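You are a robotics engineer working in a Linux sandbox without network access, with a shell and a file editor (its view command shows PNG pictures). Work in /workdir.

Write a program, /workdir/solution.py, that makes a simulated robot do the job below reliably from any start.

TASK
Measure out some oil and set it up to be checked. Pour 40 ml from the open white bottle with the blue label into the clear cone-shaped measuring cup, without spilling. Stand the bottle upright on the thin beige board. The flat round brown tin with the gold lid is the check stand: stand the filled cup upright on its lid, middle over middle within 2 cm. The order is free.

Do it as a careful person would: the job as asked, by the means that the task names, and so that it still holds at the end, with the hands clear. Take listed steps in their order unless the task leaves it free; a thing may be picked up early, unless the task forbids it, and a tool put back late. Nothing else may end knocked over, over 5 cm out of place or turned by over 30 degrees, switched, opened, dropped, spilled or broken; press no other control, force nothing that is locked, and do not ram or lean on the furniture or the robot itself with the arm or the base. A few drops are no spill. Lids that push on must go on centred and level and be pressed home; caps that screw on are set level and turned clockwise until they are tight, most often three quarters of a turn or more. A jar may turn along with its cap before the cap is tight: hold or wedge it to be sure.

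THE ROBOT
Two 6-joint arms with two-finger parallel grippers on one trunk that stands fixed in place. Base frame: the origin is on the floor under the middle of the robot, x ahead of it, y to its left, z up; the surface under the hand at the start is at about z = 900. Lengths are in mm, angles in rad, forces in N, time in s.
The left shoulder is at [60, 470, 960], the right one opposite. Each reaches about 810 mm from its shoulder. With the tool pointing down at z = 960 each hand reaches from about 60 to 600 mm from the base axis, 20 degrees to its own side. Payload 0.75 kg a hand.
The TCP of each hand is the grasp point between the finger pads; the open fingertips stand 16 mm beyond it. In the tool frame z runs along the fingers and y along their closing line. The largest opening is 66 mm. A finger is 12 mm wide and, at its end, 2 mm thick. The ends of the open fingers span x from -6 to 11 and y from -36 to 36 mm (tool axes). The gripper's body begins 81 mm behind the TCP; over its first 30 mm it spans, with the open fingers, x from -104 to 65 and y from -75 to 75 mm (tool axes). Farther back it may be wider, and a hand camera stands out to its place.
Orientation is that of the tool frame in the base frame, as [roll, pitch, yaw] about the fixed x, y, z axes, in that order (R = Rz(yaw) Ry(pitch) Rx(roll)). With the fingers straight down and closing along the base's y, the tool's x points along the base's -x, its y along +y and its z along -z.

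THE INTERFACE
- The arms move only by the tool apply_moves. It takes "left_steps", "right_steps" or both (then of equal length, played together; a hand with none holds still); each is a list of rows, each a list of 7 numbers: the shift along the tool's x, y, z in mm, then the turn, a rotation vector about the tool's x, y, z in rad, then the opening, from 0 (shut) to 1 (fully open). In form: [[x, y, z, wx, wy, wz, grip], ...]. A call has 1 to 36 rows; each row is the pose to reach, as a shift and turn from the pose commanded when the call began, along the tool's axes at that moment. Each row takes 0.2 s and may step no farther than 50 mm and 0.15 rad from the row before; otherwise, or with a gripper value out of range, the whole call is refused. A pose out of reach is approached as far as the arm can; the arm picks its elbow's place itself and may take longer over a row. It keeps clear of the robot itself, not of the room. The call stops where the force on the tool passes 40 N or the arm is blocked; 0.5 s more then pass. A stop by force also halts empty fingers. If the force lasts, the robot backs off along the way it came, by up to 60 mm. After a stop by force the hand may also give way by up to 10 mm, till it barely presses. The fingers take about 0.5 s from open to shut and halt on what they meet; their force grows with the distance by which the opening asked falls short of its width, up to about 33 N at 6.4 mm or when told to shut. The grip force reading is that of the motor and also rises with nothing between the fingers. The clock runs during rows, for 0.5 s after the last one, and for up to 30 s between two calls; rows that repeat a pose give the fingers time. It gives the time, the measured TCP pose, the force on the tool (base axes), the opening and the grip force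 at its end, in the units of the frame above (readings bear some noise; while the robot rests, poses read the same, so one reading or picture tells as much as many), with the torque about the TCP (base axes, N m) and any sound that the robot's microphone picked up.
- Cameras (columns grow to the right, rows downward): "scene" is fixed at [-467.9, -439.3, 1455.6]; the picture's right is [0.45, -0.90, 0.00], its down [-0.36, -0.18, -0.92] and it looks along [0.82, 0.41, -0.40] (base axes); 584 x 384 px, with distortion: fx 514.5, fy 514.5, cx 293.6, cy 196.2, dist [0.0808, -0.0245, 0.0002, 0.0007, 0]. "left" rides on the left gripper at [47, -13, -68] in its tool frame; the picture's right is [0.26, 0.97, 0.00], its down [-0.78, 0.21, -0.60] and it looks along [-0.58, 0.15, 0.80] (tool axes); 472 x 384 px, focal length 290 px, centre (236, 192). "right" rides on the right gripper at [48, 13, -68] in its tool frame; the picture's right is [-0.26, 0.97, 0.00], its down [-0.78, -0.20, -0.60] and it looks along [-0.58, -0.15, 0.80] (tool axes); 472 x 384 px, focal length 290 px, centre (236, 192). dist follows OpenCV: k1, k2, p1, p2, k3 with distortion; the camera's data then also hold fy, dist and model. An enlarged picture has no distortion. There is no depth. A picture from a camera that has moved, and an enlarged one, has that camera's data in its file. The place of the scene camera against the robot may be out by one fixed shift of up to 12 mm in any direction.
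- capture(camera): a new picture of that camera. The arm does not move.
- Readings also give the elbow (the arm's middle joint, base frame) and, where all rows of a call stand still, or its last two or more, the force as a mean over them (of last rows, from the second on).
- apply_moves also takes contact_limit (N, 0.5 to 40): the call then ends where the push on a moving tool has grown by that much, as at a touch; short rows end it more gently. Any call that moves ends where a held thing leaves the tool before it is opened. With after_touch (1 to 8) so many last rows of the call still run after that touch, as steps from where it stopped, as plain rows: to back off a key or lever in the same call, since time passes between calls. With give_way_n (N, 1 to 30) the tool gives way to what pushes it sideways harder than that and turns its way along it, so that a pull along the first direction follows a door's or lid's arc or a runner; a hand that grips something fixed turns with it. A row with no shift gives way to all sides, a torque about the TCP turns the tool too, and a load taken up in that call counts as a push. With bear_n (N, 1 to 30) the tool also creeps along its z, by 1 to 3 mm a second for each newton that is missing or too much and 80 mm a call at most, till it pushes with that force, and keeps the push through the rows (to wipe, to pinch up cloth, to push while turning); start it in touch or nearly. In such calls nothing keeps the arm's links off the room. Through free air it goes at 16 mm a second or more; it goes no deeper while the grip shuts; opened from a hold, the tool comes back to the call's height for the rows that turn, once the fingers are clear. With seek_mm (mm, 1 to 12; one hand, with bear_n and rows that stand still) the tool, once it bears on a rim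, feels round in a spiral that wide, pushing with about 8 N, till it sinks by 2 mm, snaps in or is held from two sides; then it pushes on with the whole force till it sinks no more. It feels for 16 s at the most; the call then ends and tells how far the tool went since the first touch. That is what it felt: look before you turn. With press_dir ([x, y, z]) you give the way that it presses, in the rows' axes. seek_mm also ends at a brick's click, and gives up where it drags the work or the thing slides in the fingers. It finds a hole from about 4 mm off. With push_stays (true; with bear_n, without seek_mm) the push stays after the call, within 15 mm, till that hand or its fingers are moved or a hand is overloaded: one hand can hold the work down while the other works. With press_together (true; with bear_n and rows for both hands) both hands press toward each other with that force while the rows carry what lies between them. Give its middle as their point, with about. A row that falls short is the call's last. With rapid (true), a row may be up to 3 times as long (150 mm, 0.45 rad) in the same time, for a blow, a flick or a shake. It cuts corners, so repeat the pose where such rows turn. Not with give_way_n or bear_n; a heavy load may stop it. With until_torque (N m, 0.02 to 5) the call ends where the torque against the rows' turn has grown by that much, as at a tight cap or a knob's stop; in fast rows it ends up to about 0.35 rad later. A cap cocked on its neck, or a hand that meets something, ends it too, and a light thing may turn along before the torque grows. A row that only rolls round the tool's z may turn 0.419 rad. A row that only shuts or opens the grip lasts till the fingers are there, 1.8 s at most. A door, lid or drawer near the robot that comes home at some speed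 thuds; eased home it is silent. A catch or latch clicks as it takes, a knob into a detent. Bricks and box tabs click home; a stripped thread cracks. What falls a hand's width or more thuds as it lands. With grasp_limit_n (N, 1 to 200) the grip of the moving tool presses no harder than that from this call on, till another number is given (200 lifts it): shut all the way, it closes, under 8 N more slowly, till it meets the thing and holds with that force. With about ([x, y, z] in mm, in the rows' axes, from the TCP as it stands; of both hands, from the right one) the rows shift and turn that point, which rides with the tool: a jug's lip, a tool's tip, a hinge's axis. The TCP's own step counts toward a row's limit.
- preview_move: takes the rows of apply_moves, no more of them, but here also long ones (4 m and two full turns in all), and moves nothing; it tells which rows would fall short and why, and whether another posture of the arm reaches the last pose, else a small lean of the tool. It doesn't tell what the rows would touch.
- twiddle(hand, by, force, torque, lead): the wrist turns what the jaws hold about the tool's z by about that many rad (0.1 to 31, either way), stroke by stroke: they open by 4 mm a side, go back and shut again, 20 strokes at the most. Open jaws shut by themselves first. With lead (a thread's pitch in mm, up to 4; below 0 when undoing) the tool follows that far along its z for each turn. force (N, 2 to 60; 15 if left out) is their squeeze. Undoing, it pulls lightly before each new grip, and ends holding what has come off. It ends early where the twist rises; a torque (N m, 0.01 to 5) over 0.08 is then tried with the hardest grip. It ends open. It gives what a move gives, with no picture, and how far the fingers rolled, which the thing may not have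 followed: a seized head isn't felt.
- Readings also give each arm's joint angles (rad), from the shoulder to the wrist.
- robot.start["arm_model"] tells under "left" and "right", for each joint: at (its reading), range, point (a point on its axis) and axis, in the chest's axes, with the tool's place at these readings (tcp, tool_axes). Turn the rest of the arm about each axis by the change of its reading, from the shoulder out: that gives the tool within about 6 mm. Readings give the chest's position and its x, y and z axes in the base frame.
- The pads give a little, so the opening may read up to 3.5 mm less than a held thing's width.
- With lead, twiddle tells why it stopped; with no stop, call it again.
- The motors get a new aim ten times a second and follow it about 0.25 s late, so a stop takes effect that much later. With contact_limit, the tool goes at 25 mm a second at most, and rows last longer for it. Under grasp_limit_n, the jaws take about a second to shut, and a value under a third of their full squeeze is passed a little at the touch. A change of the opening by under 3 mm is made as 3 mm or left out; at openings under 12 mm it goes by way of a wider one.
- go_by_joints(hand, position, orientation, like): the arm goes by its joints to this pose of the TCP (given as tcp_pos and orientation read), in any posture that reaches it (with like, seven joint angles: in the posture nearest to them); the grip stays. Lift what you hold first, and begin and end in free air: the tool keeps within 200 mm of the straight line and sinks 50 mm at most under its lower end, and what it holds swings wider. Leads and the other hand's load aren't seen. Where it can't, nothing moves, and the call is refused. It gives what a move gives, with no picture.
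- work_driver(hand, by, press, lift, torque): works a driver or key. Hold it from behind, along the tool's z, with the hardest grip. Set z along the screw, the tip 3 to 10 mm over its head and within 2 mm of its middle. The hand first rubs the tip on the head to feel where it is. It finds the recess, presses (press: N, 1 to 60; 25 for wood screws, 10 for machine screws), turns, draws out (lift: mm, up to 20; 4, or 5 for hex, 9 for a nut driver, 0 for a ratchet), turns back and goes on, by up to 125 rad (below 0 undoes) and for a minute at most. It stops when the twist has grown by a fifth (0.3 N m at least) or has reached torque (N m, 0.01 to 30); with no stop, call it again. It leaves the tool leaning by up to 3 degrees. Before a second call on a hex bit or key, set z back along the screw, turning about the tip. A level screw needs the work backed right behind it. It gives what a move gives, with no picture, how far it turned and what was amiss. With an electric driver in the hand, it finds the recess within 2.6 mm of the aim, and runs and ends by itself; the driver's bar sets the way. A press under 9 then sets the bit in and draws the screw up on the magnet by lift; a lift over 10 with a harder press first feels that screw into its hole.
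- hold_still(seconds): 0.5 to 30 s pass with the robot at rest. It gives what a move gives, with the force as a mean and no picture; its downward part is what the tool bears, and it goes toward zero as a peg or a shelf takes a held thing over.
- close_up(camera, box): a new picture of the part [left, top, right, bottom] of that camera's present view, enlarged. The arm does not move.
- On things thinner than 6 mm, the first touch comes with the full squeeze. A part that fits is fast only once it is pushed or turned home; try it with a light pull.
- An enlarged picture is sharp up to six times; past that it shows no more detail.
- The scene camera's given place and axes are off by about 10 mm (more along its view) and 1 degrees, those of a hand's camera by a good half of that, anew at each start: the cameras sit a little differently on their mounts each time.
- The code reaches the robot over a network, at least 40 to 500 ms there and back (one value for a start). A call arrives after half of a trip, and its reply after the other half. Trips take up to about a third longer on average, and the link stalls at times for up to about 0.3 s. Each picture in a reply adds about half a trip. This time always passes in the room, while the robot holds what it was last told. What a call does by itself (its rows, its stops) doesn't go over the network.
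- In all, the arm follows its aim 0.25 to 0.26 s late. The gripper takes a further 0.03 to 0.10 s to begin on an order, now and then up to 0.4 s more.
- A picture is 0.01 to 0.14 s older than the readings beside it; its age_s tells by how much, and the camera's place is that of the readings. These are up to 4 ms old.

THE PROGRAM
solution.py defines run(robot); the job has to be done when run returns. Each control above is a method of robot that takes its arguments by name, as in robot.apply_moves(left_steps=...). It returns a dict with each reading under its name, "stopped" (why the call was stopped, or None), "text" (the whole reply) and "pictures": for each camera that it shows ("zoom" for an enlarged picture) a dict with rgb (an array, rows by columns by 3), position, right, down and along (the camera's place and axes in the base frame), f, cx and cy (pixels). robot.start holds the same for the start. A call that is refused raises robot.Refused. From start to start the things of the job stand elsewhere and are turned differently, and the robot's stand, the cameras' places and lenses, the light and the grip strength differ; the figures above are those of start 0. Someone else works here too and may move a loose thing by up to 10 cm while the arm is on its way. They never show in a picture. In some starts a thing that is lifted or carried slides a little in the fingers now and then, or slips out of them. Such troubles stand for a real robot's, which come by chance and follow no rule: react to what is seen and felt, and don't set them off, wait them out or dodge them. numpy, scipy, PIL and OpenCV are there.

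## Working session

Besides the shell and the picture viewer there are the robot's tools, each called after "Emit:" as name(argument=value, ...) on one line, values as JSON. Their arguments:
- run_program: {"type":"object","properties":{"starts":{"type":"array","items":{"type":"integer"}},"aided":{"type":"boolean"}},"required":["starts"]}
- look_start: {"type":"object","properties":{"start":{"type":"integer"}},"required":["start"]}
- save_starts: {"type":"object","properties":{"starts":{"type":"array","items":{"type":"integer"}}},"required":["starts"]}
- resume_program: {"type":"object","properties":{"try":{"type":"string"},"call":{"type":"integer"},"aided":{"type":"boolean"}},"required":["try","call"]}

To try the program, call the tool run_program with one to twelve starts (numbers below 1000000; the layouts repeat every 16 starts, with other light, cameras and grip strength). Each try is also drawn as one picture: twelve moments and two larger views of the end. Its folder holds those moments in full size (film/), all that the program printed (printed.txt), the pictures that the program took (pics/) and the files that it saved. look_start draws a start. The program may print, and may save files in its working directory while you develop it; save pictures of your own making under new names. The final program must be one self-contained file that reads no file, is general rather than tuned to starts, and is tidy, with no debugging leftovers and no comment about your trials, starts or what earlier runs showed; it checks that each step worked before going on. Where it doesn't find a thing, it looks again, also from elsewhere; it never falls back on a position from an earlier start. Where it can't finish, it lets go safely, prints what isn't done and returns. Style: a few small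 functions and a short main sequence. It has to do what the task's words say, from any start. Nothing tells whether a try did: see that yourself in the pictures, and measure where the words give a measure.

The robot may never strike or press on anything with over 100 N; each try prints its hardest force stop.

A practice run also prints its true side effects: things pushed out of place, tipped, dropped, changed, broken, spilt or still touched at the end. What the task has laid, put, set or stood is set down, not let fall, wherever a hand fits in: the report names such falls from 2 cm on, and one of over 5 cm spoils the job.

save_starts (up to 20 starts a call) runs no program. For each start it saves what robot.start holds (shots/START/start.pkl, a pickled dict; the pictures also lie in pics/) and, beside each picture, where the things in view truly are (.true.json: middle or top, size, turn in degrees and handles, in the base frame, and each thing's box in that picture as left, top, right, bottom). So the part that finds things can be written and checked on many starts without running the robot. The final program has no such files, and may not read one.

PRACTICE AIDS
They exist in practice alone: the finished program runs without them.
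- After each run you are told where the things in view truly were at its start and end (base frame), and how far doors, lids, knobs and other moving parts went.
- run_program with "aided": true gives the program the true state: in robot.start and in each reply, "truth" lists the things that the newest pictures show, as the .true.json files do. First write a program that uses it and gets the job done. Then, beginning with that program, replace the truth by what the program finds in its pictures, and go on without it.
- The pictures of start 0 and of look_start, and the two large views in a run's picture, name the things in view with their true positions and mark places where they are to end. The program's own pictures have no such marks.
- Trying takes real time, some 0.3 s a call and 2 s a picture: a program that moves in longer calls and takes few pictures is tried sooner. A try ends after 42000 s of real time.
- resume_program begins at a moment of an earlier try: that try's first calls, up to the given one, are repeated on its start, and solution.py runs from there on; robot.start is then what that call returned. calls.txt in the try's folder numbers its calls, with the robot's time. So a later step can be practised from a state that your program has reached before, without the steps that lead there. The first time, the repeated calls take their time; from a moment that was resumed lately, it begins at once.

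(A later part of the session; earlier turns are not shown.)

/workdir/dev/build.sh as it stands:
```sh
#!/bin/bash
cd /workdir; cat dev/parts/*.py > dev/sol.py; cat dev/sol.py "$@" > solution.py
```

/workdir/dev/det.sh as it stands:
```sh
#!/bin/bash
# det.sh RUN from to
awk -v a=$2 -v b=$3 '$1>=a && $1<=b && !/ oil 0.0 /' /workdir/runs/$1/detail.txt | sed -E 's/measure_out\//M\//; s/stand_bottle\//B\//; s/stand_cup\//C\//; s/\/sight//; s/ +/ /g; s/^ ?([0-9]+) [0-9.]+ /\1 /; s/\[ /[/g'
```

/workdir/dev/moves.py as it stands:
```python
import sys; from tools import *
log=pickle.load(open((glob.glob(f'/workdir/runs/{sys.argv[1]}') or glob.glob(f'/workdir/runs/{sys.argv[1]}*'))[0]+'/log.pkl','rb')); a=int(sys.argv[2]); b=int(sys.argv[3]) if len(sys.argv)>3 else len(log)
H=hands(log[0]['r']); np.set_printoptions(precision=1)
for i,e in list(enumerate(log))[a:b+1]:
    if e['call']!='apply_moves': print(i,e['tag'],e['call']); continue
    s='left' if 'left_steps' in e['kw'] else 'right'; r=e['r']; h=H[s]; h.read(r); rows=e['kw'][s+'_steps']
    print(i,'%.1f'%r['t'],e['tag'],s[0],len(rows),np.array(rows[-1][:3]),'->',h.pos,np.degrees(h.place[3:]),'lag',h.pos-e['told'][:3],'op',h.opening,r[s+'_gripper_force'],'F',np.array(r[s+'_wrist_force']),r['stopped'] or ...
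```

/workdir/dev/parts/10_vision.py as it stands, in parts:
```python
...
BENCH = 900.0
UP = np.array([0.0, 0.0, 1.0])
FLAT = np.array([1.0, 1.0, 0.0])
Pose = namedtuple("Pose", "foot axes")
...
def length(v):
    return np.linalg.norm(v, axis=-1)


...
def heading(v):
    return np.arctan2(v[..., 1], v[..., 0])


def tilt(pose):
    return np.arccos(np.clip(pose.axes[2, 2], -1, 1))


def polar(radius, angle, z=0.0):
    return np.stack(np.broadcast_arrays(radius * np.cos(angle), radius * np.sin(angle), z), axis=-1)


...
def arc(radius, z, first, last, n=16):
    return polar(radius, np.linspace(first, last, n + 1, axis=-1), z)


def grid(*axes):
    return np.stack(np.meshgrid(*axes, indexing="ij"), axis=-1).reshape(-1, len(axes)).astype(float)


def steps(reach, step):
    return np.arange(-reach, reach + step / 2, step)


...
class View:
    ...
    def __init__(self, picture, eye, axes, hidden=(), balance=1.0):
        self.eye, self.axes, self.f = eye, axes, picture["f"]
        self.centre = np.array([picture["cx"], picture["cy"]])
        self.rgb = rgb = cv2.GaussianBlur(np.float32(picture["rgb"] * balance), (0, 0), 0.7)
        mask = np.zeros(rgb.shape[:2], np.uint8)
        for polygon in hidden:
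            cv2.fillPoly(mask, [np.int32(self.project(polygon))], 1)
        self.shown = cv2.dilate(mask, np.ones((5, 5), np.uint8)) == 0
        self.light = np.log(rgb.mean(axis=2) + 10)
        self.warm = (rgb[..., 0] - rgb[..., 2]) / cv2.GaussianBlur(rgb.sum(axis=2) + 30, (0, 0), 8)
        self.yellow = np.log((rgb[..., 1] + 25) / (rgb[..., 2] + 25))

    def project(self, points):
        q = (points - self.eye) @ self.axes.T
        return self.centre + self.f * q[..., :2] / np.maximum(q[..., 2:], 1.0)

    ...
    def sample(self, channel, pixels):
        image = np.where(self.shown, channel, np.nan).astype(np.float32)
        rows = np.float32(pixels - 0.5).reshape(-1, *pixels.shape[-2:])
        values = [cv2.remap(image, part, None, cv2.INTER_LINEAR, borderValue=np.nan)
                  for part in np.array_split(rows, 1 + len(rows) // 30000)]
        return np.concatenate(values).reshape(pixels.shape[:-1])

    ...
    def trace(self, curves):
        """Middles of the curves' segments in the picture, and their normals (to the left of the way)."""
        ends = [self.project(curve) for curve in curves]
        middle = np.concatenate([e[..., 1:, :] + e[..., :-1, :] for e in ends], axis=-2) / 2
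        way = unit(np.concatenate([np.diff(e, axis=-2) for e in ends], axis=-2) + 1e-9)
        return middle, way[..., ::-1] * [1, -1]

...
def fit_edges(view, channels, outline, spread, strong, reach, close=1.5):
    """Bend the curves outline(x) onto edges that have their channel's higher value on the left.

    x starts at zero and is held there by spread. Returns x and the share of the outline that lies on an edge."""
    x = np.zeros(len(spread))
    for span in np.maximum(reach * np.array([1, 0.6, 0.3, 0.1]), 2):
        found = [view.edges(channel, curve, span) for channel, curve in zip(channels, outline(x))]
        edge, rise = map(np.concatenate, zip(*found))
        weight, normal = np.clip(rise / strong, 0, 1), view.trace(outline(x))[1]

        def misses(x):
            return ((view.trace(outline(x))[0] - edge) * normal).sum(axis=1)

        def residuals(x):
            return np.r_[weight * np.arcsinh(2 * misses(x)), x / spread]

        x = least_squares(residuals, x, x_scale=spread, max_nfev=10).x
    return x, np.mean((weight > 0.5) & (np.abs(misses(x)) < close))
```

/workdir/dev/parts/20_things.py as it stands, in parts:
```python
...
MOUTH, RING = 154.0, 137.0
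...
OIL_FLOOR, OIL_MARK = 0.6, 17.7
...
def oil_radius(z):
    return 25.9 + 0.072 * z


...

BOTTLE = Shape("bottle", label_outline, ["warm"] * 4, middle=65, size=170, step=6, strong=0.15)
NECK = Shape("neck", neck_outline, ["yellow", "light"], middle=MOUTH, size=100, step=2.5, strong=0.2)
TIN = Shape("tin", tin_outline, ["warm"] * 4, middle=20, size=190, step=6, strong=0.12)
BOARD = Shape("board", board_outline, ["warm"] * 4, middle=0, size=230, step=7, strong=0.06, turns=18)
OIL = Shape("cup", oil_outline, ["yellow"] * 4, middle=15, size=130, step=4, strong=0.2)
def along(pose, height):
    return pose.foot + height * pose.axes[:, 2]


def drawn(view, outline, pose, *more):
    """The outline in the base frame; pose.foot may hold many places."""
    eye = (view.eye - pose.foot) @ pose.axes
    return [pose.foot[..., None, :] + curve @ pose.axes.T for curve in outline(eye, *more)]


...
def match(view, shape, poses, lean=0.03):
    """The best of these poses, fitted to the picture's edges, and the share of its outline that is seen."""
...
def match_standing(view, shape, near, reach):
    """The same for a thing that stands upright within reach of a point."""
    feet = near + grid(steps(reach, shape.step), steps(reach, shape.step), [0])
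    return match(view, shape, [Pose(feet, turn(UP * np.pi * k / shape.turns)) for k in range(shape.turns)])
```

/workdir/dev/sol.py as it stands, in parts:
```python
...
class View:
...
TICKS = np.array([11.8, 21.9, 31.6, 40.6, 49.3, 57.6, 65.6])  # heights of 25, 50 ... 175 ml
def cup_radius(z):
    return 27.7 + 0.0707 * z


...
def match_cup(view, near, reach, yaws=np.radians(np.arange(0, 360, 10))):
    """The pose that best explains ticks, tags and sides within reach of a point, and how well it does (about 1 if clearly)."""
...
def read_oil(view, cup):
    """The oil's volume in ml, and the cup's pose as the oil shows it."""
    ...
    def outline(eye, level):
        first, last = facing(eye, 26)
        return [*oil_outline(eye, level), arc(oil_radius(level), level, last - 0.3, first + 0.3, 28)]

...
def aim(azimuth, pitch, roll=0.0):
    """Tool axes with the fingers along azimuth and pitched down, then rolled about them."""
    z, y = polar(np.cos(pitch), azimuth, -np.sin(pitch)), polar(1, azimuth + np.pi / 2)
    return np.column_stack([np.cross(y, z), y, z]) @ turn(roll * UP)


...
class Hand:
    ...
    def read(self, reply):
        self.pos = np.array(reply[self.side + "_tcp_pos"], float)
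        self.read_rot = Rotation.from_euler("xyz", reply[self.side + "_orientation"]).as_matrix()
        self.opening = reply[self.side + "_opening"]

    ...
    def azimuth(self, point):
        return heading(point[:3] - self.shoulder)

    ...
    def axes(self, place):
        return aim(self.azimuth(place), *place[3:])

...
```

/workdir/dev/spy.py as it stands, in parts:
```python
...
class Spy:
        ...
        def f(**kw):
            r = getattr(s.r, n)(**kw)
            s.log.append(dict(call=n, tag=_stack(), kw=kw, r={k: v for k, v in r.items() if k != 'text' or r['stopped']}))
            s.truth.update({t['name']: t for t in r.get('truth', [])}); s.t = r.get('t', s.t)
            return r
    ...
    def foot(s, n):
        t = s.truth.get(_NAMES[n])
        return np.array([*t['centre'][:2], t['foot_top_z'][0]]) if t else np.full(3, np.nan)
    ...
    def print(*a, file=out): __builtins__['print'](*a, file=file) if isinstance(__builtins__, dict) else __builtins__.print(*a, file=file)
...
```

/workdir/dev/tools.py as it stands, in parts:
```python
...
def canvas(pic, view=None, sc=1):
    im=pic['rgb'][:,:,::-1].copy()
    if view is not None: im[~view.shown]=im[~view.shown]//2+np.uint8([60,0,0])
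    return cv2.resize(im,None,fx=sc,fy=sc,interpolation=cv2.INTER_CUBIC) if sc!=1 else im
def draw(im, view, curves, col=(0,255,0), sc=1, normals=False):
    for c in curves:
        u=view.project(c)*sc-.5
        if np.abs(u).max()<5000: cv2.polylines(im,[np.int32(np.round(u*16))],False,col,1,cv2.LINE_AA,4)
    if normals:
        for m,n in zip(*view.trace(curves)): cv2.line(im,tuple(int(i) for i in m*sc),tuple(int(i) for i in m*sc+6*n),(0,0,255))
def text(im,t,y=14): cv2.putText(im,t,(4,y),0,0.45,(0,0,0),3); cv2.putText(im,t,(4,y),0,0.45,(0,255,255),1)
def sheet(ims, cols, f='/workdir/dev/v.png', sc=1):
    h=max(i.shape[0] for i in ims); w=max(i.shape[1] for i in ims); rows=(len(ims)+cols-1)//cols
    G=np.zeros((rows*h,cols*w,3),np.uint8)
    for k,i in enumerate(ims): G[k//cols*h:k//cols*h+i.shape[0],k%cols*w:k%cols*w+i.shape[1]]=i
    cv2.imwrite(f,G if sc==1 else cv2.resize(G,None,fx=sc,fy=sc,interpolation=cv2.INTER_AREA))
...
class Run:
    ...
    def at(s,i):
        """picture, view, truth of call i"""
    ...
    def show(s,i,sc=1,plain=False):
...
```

```bash
cd /workdir/dev; ./det.sh 019_start1 12 20; cat > pours.py <<'E'
import sys; from tools import *
np.set_printoptions(precision=1)
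def mouth(T):
    t=T['oil bottle']; return t
for n in sys.argv[1:]:
    R=Run(n); k=0
    rows=[(i,e) for i,e in enumerate(R.log) if 'oil' in e or 'miss' in e]
    for j,(i,e) in enumerate(rows):
        vol=e['oil'][0] if 'oil' in e else None
        if not (vol or j<3 or j%8==0): continue
        pic,v,T=R.at(i); f={x[0]:x for x in e.get('fits',[])}; h=R.H['right']; b=T['oil bottle']; c=foot(T,'cup')
        A=aim(h.azimuth(c),0)[:,[2,1,0]]*[1,1,-1]
        s=f"{i} vol {vol and round(vol,1)} tilt {b['tilt']} cup {f['cup'][2] if 'cup' in f else 0:.2f}"
        if 'neck' in f:
            p=Pose(*f['neck'][1]); cup=Pose(*[x for _,x in rows if 'oil' in x][0]['oil'][2])
            ax=polar(np.sin(np.radians(b['tilt'])),heading(p.axes[:,2]),np.cos(np.radians(b['tilt'])))
            s+=f" neck {f['neck'][2]:.2f} seen {(along(p,MOUTH)-cup.foot)@A} true {(np.array(b['centre'])+(MOUTH-79)*ax-c)@A} miss {e['miss'][:3]@A if 'miss' in e else ''}"
        print(s)
E
python pours.py 019_start1
```

```text
12 M/observe/find cup 0.84 [399.5 -4.6 897.6] err [6.5 31.4 -2.4] tilt 1.6
14 M/observe/find cup 1.17 [401.6 -9.4 900.2] err [8.6 26.6 0.2] tilt 1.0
15 M/observe cup 1.33 [398.4 -11.4 898.1] err [5.4 24.6 -1.9] tilt 0.5
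17 M/take/find bottle 0.68 [428.4 -141.6 902.6] err [0.4 -2.6 2.6] tilt 1.7
19 M/take/find bottle 0.68 [428.6 -146.3 900.4] err [0.6 -7.3 0.4] tilt 0.8
47 vol None tilt 39 cup 0.00 neck 0.80 seen [ 36.6 -57.4 156.8] true [ 28.9 -56.  160.3] miss [-23.8 -21.6  14.7]
50 vol 0.0 tilt 49 cup 0.63 neck 0.78 seen [  6.5 -23.3 164. ] true [  0.5 -24.2 166.2] miss [ 5.5 -0.8 -0.3]
52 vol 0.0 tilt 50 cup 0.68 neck 0.84 seen [  5.7 -22.4 162.6] true [ -0.5 -22.5 165.2] miss [ 6.4 -0.8  0.3]
64 vol 0.0 tilt 56 cup 0.62 neck 0.83 seen [ 10.2 -17.9 163.2] true [  4.3 -20.3 165.9] miss [ 0.4 -0.  -5.8]
80 vol 0.0 tilt 63 cup 0.61 neck 0.81 seen [  9.1 -11.8 152.4] true [  4.2 -15.9 156. ] miss [ 0.1 -0.4 -2.9]
96 vol 0.0 tilt 71 cup 0.90 neck 0.83 seen [  6.8  -8.6 141.8] true [  2.5 -11.9 145.4] miss [ 1.   0.8 -0.7]
112 vol 0.0 tilt 78 cup 0.63 neck 0.84 seen [  4.5  -7.4 130.9] true [  1.  -10.5 136.6] miss [1.6 3.  1. ]
126 vol 62.1 tilt 85 cup 0.00
129 vol 12.6 tilt 80 cup 0.00
131 vol 12.2 tilt 84 cup 0.00 neck 0.88 seen [  2.8  -6.  123. ] true [ -1.2  -9.  128.8] miss [1.5 3.2 2.1]
133 vol 8.7 tilt 85 cup 0.00 neck 0.86 seen [  2.7  -7.  121.6] true [ -2.1  -9.5 127.5] miss [1.5 4.5 2. ]
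135 vol 10.7 tilt 86 cup 0.00 neck 0.89 seen [  2.8  -8.  120.4] true [ -2.1 -10.7 126.2] miss [1.6 5.6 2. ]
137 vol 19.3 tilt 87 cup 0.00 neck 0.88 seen [  2.   -4.8 119.2] true [ -2.4  -7.5 124.9] miss [1.5 2.7 2.1]
139 vol 22.4 tilt 87 cup 0.00 neck 0.86 seen [  2.3  -4.3 119.8] true [ -2.   -7.4 124.9] miss [1.3 2.1 1.7]
141 vol 26.8 tilt 87 cup 0.00 neck 0.88 seen [  2.4  -4.9 119.1] true [ -2.2  -7.4 125.9] miss [1.3 2.8 1.8]
143 vol 30.9 tilt 87 cup 0.00 neck 0.88 seen [  2.4  -4.3 119.1] true [ -1.4  -6.9 125.9] miss [1.2 2.2 1.8]
145 vol 33.7 tilt 87 cup 0.00 neck 0.88 seen [  2.4  -4.  119. ] true [ -1.9  -6.  125.9] miss [1.3 1.9 1.9]
147 vol 37.1 tilt 87 cup 0.00
150 vol 39.8 tilt 82 cup 0.00
```

```bash
cd /workdir/dev; cat > oils.py <<'E'
import sys; from tools import *
# oils.py cols RUN:i,j  (re-evaluated; i+'p' plain)
ims=[]
for a in sys.argv[2:]:
    n,ii=a.split(':'); R=Run(n)
    for i in ii.split(','):
        plain=i.endswith('p'); i=int(i.rstrip('p')); pic,v,T=R.at(i); cup=Pose(*R.log[i]['oil'][2]); vol,p=read_oil(v,cup)
        im=canvas(pic,None,2)
        if vol and not plain: draw(im,v,[*drawn(v,oil_outline,p,L:=np.interp(vol,25*np.arange(8),np.r_[OIL_FLOOR,TICKS])),p.foot+arc(oil_radius(L),L,0,6.3,40)@p.axes.T],sc=2)
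        u=np.int32(v.project(cup.foot+22*UP)*2); im=cv2.copyMakeBorder(im,200,200,200,200,0)[u[1]+60:u[1]+360,u[0]+50:u[0]+350].copy(); text(im,f'{i} {vol:.1f}'); ims.append(im)
sheet(ims,int(sys.argv[1]))
E
python oils.py 5 019_start1:122p,124p,126p,126,129p,129,133p,133,135p,135,139p,139,150p,150; python - <<'E'
from tools import *
R=Run('019_start1'); sheet([R.show(i) for i in (47,50,139)],3,f='/workdir/dev/v2.png')
E
```

```text
(no output)
```

View /workdir/dev/v.png

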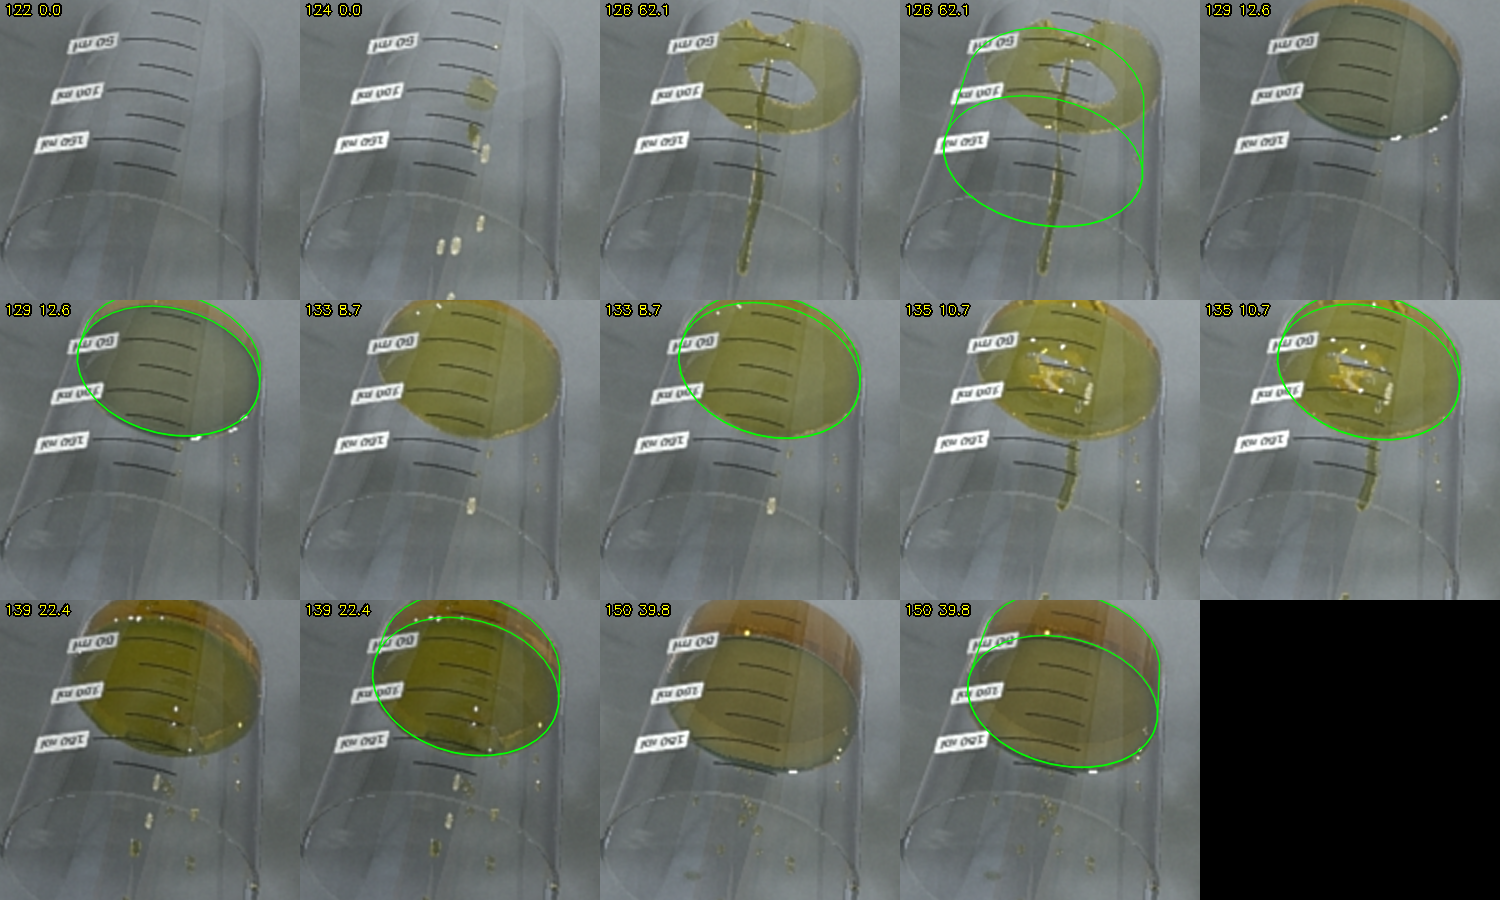

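View /workdir/dev/v2.png

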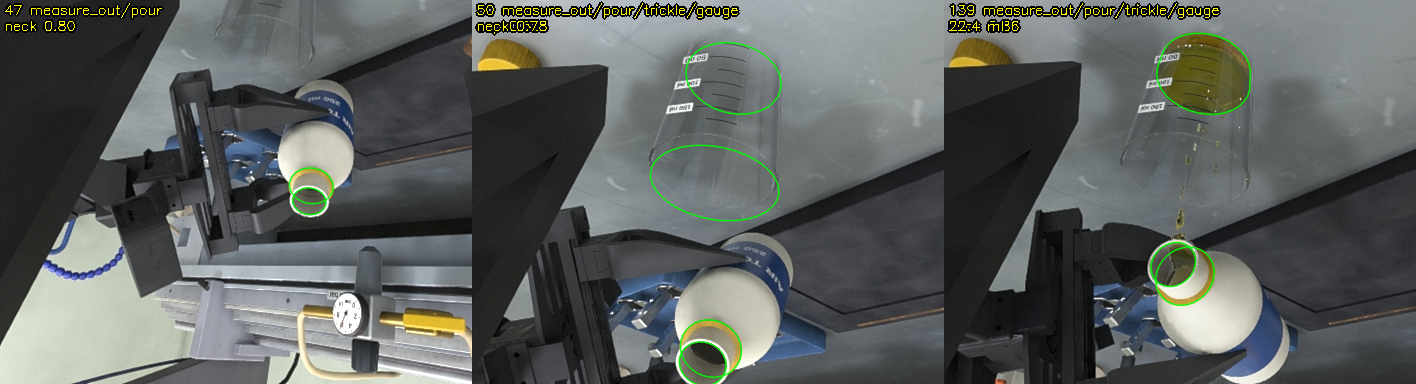

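```bash
cd /workdir/dev; python - <<'E'
s=open('parts/10_vision.py').read()
s=s.replace("""    return x, np.mean((weight > 0.5) & (np.abs(misses(x)) < close))""","""    in_view = np.isfinite(view.sample(view.light, view.trace(outline(x))[0]))
    return x, np.mean((weight > 0.5) & (np.abs(misses(x)) < close)) / max(in_view.mean(), 0.6)""")
s=s.replace("the share of the outline that lies on an edge","the share of the outline in view that lies on an edge")
open('parts/10_vision.py','w').write(s)
E
./build.sh dev/spy.py; cat > shares.py <<'E'
import sys; from tools import *
np.set_printoptions(precision=2)
runs=['016','017_start1','017_start2','017_start3','017_start13','019_start1','019_start13','018_start25','018_start30','018_start31','018_start39']
items=[]
for n in runs:
    R=Run(n); cnt={}
    for i,e in enumerate(R.log):
        for name,pose,share in e.get('fits',[])[:1]:
            if name not in('bottle','tin','board'): continue
            pic,v,T=R.at(i); p=Pose(*pose)
            if NAMES[name] not in T: continue
            ok=length(p.foot-foot(T,name))<65
            k=(name,ok,e['tag']); cnt[k]=cnt.get(k,0)+1
            if cnt[k]<=5: items.append((n,i,name,ok,v,p,e['tag']))
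for v in {id(x[4]):x[4] for x in items}.values(): v.w2=np.log((v.rgb[...,0]+25)/(v.rgb[...,2]+25))
for name,opts in (('bottle',[('warm',.15),('warm',.08),('w2',.3),('w2',.2)]),('tin',[('warm',.12),('w2',.3)]),('board',[('warm',.06),('w2',.15)])):
    for ch,strong in opts:
        sh=SH[name]._replace(channels=[ch]*4,strong=strong); tr=[];fa=[]
        for n,i,nm,ok,v,p,tag in items:
            if nm!=name: continue
            if ok: q,s=match(v,sh,[Pose(p.foot+grid(steps(6,6),steps(6,6),[0]),p.axes)]); tr.append((s,n[-4:],i))
            else: q,s=match_standing(v,sh,p.foot*FLAT+BENCH*UP,60); fa.append((s,n[-4:],i))
        tr.sort(); fa.sort(reverse=True)
        print(name,ch,strong,len(tr),'true pct',np.percentile([t[0] for t in tr],[0,5,25,50]),[t[1:] for t in tr[:3]],'false',len(fa),np.array([t[0] for t in fa[:4]]),fa[0][1:] if fa else '')
E
python shares.py
```

```text
bottle warm 0.15 72 true pct [0.45 0.53 0.61 0.68] [('rt13', 41), ('art2', 42), ('016', 35)] false 11 [0.39 0.38 0.21 0.2 ] ('rt13', 48)
bottle warm 0.08 72 true pct [0.68 0.71 0.77 0.88] [('art2', 24), ('art1', 189), ('016', 35)] false 11 [0.62 0.57 0.27 0.27] ('rt13', 48)
bottle w2 0.3 72 true pct [0.54 0.66 0.71 0.8 ] [('016', 35), ('016', 80), ('art1', 43)] false 11 [0.54 0.54 0.29 0.21] ('rt13', 65)
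bottle w2 0.2 72 true pct [0.68 0.71 0.82 0.88] [('art2', 24), ('art2', 200), ('art1', 159)] false 11 [0.57 0.57 0.29 0.25] ('rt13', 65)
tin warm 0.12 45 true pct [0.57 0.63 0.72 0.8 ] [('art1', 259), ('art1', 240), ('art1', 223)] false 8 [0.43 0.3  0.3  0.17] ('rt31', 2)
tin w2 0.3 45 true pct [0.72 0.74 0.8  0.89] [('art1', 259), ('art2', 276), ('art1', 240)] false 8 [0.35 0.3  0.24 0.22] ('rt39', 2)
board warm 0.06 40 true pct [0.71 0.79 0.83 1.  ] [('art2', 163), ('016', 200), ('art2', 167)] false 15 [0.72 0.68 0.6  0.54] ('art1', 4)
board w2 0.15 40 true pct [0.71 0.79 0.83 1.  ] [('art2', 163), ('016', 200), ('art2', 167)] false 15 [0.57 0.56 0.52 0.48] ('art1', 4)
```

```bash
cd /workdir/dev; python - <<'E'
s=open('parts/10_vision.py').read()
a=s.index("        self.light = np.log"); b=s.index("    def project")
s=s[:a]+"""        self.light = np.log(rgb.mean(axis=2) + 10)
        red, green, blue = np.log(np.moveaxis(rgb, 2, 0) + 25)
        self.warm, self.yellow = red - blue, green - blue

"""+s[b:]
open('parts/10_vision.py','w').write(s)
s=open('parts/20_things.py').read()
s=s.replace('step=6, strong=0.15','step=6, strong=0.2').replace('step=6, strong=0.12','step=6, strong=0.3').replace('strong=0.06','strong=0.18')
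open('parts/20_things.py','w').write(s)
E
./build.sh dev/spy.py; cat > t.py <<'E'
import sys; from tools import *
np.set_printoptions(precision=0)
runs=['016','017_start1','017_start2','017_start3','017_start13','019_start1','019_start13']
fa=[];co=[]
for n in runs:
    R=Run(n); cnt={}
    for i,e in enumerate(R.log):
        for name,pose,share in e.get('fits',[])[:1]:
            if name not in('bottle','tin','board') or 'find' not in e['tag']: continue
            pic,v,T=R.at(i); p=Pose(*pose)
            if NAMES[name] not in T: continue
            ok=length(p.foot-foot(T,name))<65
            q,s=match_standing(v,SH[name],p.foot*FLAT+BENCH*UP,20 if ok else 60)
            if ok: co.append((round(s,2),name,round(R.hand.pos[2]))); continue
            im=canvas(pic); draw(im,v,drawn(v,SH[name].outline,q)); text(im,f'{n} {i} {name} {s:.2f} z{q.foot[2]:.0f} t{np.degrees(tilt(q)):.0f}'); fa.append((s,im))
fa.sort(key=lambda x:-x[0]); sheet([x[1] for x in fa[:8]],4,sc=.8); print(sorted(co)[:14])
E
python t.py
```

```text
[(np.float64(0.66), 'board', 1154), (np.float64(0.76), 'tin', 1160), (np.float64(0.77), 'bottle', 1152), (np.float64(0.77), 'bottle', 1153), (np.float64(0.78), 'tin', 1163), (np.float64(0.79), 'bottle', 1152), (np.float64(0.82), 'bottle', 1149), (np.float64(0.84), 'bottle', 1087), (np.float64(0.85), 'board', 1160), (np.float64(0.85), 'bottle', 1152), (np.float64(0.85), 'bottle', 1152), (np.float64(0.86), 'bottle', 1090), (np.float64(0.86), 'bottle', 1091), (np.float64(0.86), 'bottle', 1091)]
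```

View /workdir/dev/v.png

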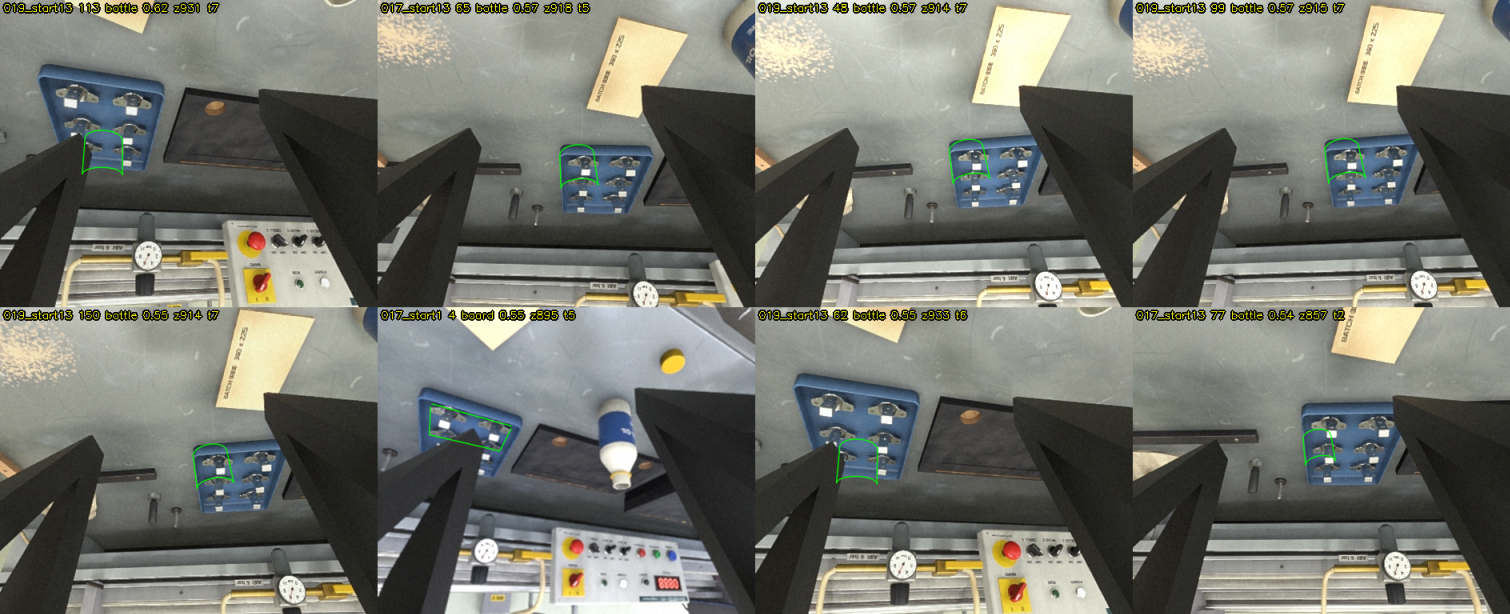

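```bash
cd /workdir/dev; cat > t.py <<'E'
import sys; from tools import *
np.set_printoptions(precision=1)
R=Run('019_start1')
for i in (50,52,64,80,96,112):
    pic,v,T=R.at(i); cup=Pose(*R.log[i]['oil'][2]); out=[]
    for reach,yaws in ((5,None),(8,[heading(cup.axes[:,0])]),(20,None)):
        t=time.time(); p,s=match_cup(v,cup.foot,reach,*([yaws] if yaws else [])); out.append(f'{s:.2f} {p.foot-cup.foot} {time.time()-t:.2f}')
    print(i,*out,R.hand.pos)
pic,v,T=R.at(15); print(R.hand.pos)
# false oil matches
fa=[]
for s in (3,13,25,26,27,28,30,31,39,34):
    R=Run(f'018_start{s}')
    for i,e in enumerate(R.log):
        if e['call']=='close_up':
            pic,v,T=R.at(i)
            for n in ('lid','wax tin'):
                if n in T:
                    q,sh=match_standing(v,OIL,foot(T,n),45); fa.append((round(float(sh),2),n,s,i,round(q.foot[2])))
print(sorted(fa)[::-1][:10])
E
python t.py
```

```text
Traceback (most recent call last):
  File "/workdir/dev/t.py", line 7, in <module>
    t=time.time(); p,s=match_cup(v,cup.foot,reach,*([yaws] if yaws else [])); out.append(f'{s:.2f} {p.foot-cup.foot} {time.time()-t:.2f}')
                       ~~~~~~~~~^^^^^^^^^^^^^^^^^^^^^^^^^^^^^^^^^^^^^^^^^^^^
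  File "/workdir/dev/sol.py", line 328, in match_cup
    x, best = climb(score, np.c_[spots[where], np.outer(yaws[which], UP)], spread)
                                                        ~~~~^^^^^^^
TypeError: only integer scalar arrays can be converted to a scalar index
```

```bash
cd /workdir/dev; sed -i 's/(8,\[heading(cup.axes\[:,0\])\])/(8,heading(cup.axes[None,:,0]))/; s/\[yaws\] if yaws else/[yaws] if yaws is not None else/' t.py; python t.py
```

```text
50 0.63 [-0.   4.6  4.3] 0.43 0.94 [-0.   5.3 -6. ] 0.11 0.92 [-0.1  5.2 -6.3] 0.60 [ 307.8  131.8 1088.7]
52 0.68 [-0.6  5.9  6.1] 0.32 0.96 [ 1.1  3.6 -8.5] 0.09 0.94 [ 0.7  4.1 -7.6] 0.57 [ 307.9  131.8 1088.6]
64 0.62 [1.6 2.5 1.7] 0.32 0.94 [ 0.7  4.1 -7.6] 0.09 0.95 [-3.7  8.  -1. ] 0.56 [ 308.   131.7 1088.2]
80 0.61 [-1.7  7.   3.8] 0.24 0.95 [-0.6  5.4 -5.9] 0.09 0.94 [-2.4  6.3 -3.8] 0.59 [ 307.9  131.6 1087.8]
96 0.90 [-11.5  12.9   9.1] 0.28 0.95 [-0.   4.6 -7.1] 0.11 0.93 [-3.9  7.4 -1.8] 0.59 [ 307.9  131.6 1087.5]
112 0.63 [-0.4  6.1  2.1] 0.29 0.94 [-1.5  5.5 -5.4] 0.09 0.93 [-2.5  6.7 -3.4] 0.61 [ 308.   131.5 1087.4]
[ 306.3  131.4 1093. ]
[(0.79, 'lid', 28, 4, 872), (0.71, 'lid', 26, 8, 850), (0.62, 'lid', 26, 2, 875), (0.54, 'lid', 13, 8, 876), (0.54, 'lid', 13, 2, 878), (0.5, 'wax tin', 31, 8, 912), (0.46, 'wax tin', 39, 8, 916), (0.46, 'wax tin', 31, 2, 908), (0.46, 'wax tin', 25, 10, 917), (0.46, 'wax tin', 3, 8, 908)]
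```

```bash
cd /workdir/dev; ./det.sh 019_start1 33 50; python - <<'E'
from tools import *
R=Run('019_start1'); np.set_printoptions(precision=2)
for i,e in enumerate(R.log[:53]):
    if e['call']=='close_up' and e['kw']['camera']=='left' and i>12:
        pic,v,T=R.at(i); print(i,R.hand.pos,np.degrees(Rotation.from_matrix(R.hand.read_rot).as_euler('xyz')),np.degrees(Rotation.from_matrix(R.hand.skew).as_rotvec()),e['kw']['box'],pic['f'],pic['cx'],pic['cy'])
E
```

```text
34 M/take/check_hold bottle 0.39 [456.1 -162.2 948.9] err [14.1 -23.2 8.9] tilt 2.8
35 M/pour cup 1.23 [398.2 -9.7 899.8] err [5.2 26.3 -0.2] tilt 0.9
39 M/pour cup 1.10 [402.8 -10. 890.1] err [9.8 26. -9.9] tilt 2.2
42 M/pour/check_hold bottle 0.36 [496.7 -87.1 920.3] err [16.7 -24.1 9.3] tilt 2.8
47 M/pour neck 0.80 [540. -81. 928.] err [53. -13. 7.] tilt 35.7
47 COURSE [3.1 -32. 14.7] roll -40.3
50 M/pour/trickle/gauge cup 0.63 [404.1 -13. 900.6] err [15.1 14. 0.6] tilt 1.5
50 M/pour/trickle/gauge neck 0.78 [517.5 -94.3 956.3] err [63.5 -19.3 14.3] tilt 47.5
50 COURSE [3.9 4. -0.3] roll -50.2
14 [ 306.24  131.21 1093.45] [179.45  25.27 126.02] [-1.4  -0.5   0.57] [95, 30, 338, 227] 563.1 273.9 315.3
15 [ 306.34  131.36 1093.  ] [179.44  25.22 126.03] [-0.56 -0.07  0.18] [116, 54, 299, 203] 747.2 309.4 355.7
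35 [ 307.14  131.66 1089.52] [179.39  24.83 126.17] [-1.02  0.05  0.4 ] [115, 55, 298, 204] 747.2 312.0 353.1
39 [ 307.24  131.69 1089.28] [179.38  24.79 126.18] [-1.48  0.76  0.63] [111, 58, 297, 209] 735.7 317.2 340.5
47 [ 307.83  131.76 1088.79] [179.36  24.72 126.19] [-0.59 -1.23  0.17] [23, 125, 341, 384] 429.8 316.1 99.3
50 [ 307.83  131.77 1088.67] [179.36  24.7  126.19] [-0.59 -1.23  0.17] [74, 65, 322, 267] 551.1 308.2 241.4
52 [ 307.93  131.78 1088.57] [179.36  24.7  126.19] [-0.59 -1.23  0.17] [74, 65, 322, 267] 551.1 308.2 241.4
```

```bash
cd /workdir/dev; python - <<'E'
from tools import *
R=Run('019_start1'); np.set_printoptions(precision=1); ims=[]
pic,v,T=R.at(15); cup=Pose(*R.log[15]['fits'][0][1]); sk=R.log[15]['skew']
for i in (15,35,39,50,96,122):
    R.log[i]['skew']=sk
    pic,v,T=R.at(i); p,s=match_cup(v,cup.foot,14); print(i,'%.2f'%s,p.foot,along(p,38),np.degrees(p.axes[:2,2]),pic.get('age_s'))
    im=canvas(pic); draw(im,v,[cup.foot+arc(cup_radius(z),z,0,2*np.pi,40)@cup.axes.T for z in (0,75)]); text(im,str(i)); ims.append(im[:,60:400])
sheet(ims,6,sc=.75)
E
```

```text
15 1.38 [401.7 -13.7 893.3] [402.  -14.1 931.3] [ 0.5 -0.7] 0.022
35 1.31 [401.6 -13.5 894.1] [401.7 -14.  932.1] [ 0.2 -0.7] 0.026
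39 1.11 [400.9 -14.3 894. ] [401.3 -14.5 932. ] [ 0.6 -0.3] 0.037
50 0.89 [396.2  -5.2 894.8] [396.7  -5.4 932.8] [ 0.7 -0.3] 0.031
96 0.93 [390.1  -1.2 903.7] [389.6  -0.6 941.7] [-0.8  1. ] 0.029
122 0.85 [389.9  -1.2 903.3] [389.7  -0.6 941.3] [-0.4  0.8] 0.05
```

View /workdir/dev/v.png

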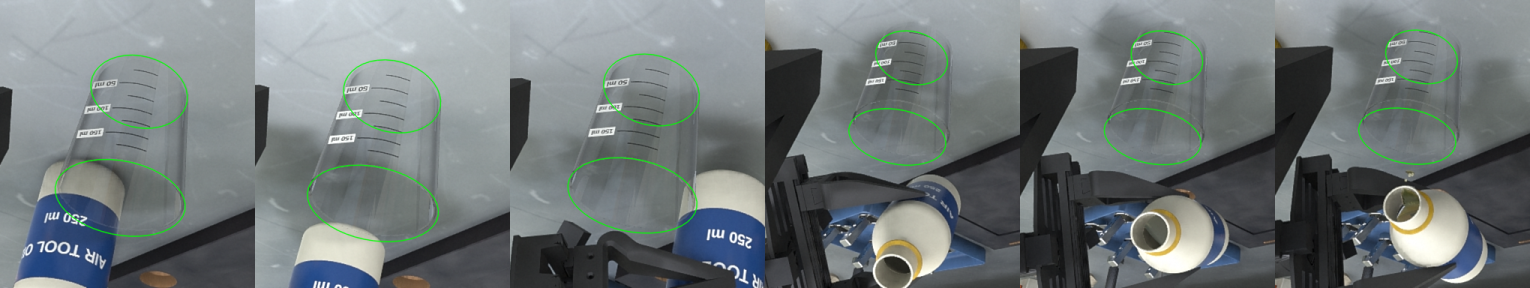

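```bash
cd /workdir/dev; python moves.py 019_start1 35 51 | cut -c1-170; python - <<'E'
from tools import *
R=Run('019_start1')
for i,e in enumerate(R.log[33:53],33):
    T={t['name']:t for t in e['r'].get('truth',[])}
    if T: print(i,[(T[n]['centre'],T[n].get('yaw'),T[n]['tilt']) for n in ('measuring cup','oil bottle') if n in T])
sheet([R.show(i,plain=True) for i in (39,42,47,50)],4,sc=.8)
E
```

```text
35 measure_out/pour/sight close_up
36 48.0 measure_out/pour/carry/go r 3 [ 3.3 39.1 -1.6] -> [ 431.3 -136.4 1036.1] [10.1  4.8] lag [  2.1  -0.5 -16.3] op 56.6 22.6 F [ 8.6  6.7 -7.4]  
37 50.0 measure_out/pour/carry/go r 6 [12.8  1.5 86.7] -> [ 487.6  -80.1 1023.5] [9.  4.6] lag [-2.3 -2.4 -4.4] op 56.6 22.7 F [-10.9 -12.2  -0.8]  
38 51.0 measure_out/pour/carry/go r 1 [11.  -2.3  6.3] -> [ 491.3  -77.2 1012.5] [10.6  4.2] lag [-3.  -1.5 -3.5] op 56.6 23.0 F [-13.5 -10.3  -2. ]  
39 measure_out/pour/sight close_up
40 53.0 measure_out/pour/carry/go r 1 [ 0.9 -0.1 -5.2] -> [ 491.2  -77.1 1011.5] [10.8  4.5] lag [ 0.8  2.1 -4.5] op 56.6 22.8 F [5.9 5.6 1.1]  
41 54.0 measure_out/pour/carry/go r 1 [  1.1 -13.9  -5.1] -> [ 495.3  -89.4 1003. ] [11.4  4.4] lag [ -0.4   3.6 -11.8] op 56.6 23.1 F [ 9.6  8.2 -1.8]  
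42 measure_out/pour/check_hold capture
43 57.4 measure_out/pour/go r 10 [-6.9 -0.7 -1.1] -> [ 496.9  -93.  1012.2] [ 10.4 -34.6] lag [ 0.4  0.8 -9.5] op 56.6 23.3 F [ 4.6  4.  -3.5]  
44 58.6 measure_out/pour/go r 2 [0.2 2.7 1.7] -> [495.5 -93.1 996.3] [ 16.7 -35.7] lag [ -0.7  -1.7 -23.5] op 56.6 22.9 F [ -3.2  -2.3 -10.6]  
45 59.6 measure_out/pour/go r 1 [-12.1  -7.4  -1. ] -> [ 496.9  -91.  1002.8] [ 16.  -35.7] lag [ -0.4  -2.2 -30.9] op 56.6 23.1 F [  0.5  -1.4 -12.1]  
46 60.6 measure_out/pour/go r 1 [-6.2 -3.8 -1.6] -> [ 497.7  -90.4 1012.1] [ 15.3 -35.6] lag [  0.7  -2.1 -29.1] op 56.6 22.8 F [ -0.9  -1.  -14.2]  
47 measure_out/pour close_up
48 63.2 measure_out/pour/go r 4 [-16.1  11.3 -30.7] -> [ 468.3  -91.3 1035.4] [ 14.  -44.6] lag [  5.1   1.9 -18.6] op 56.6 22.7 F [13.1 12.5 -6.4]  
49 64.4 measure_out/pour/go r 2 [ 8.   8.2 -3.6] -> [ 463.2  -95.6 1026.8] [ 16.  -45.5] lag [  4.3   1.7 -16.7] op 56.6 23.2 F [13.9 11.3 -7.3]  
50 measure_out/pour/trickle/gauge close_up
51 66.3 measure_out/pour/trickle r 1 [0. 0. 0.] -> [ 462.4  -95.6 1026.5] [ 16.1 -46.5] lag [  3.5   1.7 -17. ] op 56.6 22.8 F [13.  10.1 -6.5]  
33 [([393.0, -36.0, 938.0], -120.0, 0), ([442.0, -139.0, 1020.0], -150.0, 1)]
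34 [([393.0, -36.0, 938.0], -120.0, 0), ([442.0, -139.0, 1020.0], -150.0, 1)]
35 [([393.0, -36.0, 938.0], -120.0, 0), ([442.0, -139.0, 1020.0], -150.0, 1)]
36 [([393.0, -36.0, 938.0], -120.0, 0), ([417.0, -110.0, 1024.0], -146.0, 2)]
37 [([393.0, -36.0, 938.0], -120.0, 0), ([472.0, -53.0, 1011.0], -146.0, 3)]
38 [([393.0, -36.0, 938.0], -120.0, 0), ([476.0, -50.0, 1000.0], -146.0, 1)]
39 [([393.0, -36.0, 938.0], -120.0, 0), ([476.0, -50.0, 1000.0], -146.0, 1)]
40 [([393.0, -36.0, 938.0], -120.0, 0), ([475.0, -50.0, 999.0], -146.0, 1)]
41 [([393.0, -36.0, 938.0], -120.0, 0), ([480.0, -62.0, 991.0], -147.0, 1)]
42 [([393.0, -36.0, 938.0], -120.0, 0), ([480.0, -63.0, 991.0], -147.0, 1)]
43 [([389.0, -27.0, 938.0], -117.0, 0), ([485.0, -69.0, 1002.0], -137.0, 38)]
44 [([389.0, -27.0, 938.0], -117.0, 0), ([485.0, -71.0, 986.0], -137.0, 39)]
45 [([389.0, -27.0, 938.0], -117.0, 0), ([487.0, -69.0, 993.0], -137.0, 39)]
46 [([389.0, -27.0, 938.0], -117.0, 0), ([487.0, -68.0, 1002.0], -137.0, 39)]
47 [([389.0, -27.0, 938.0], -117.0, 0), ([487.0, -68.0, 1002.0], -137.0, 39)]
48 [([389.0, -27.0, 938.0], -117.0, 0), ([459.0, -71.0, 1026.0], -132.0, 48)]
49 [([389.0, -27.0, 938.0], -117.0, 0), ([454.0, -75.0, 1017.0], -132.0, 49)]
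50 [([389.0, -27.0, 938.0], -117.0, 0), ([454.0, -75.0, 1017.0], -132.0, 49)]
51 [([389.0, -27.0, 938.0], -117.0, 0), ([454.0, -75.0, 1017.0], -132.0, 50)]
52 [([389.0, -27.0, 938.0], -117.0, 0), ([453.0, -75.0, 1017.0], -132.0, 50)]
```

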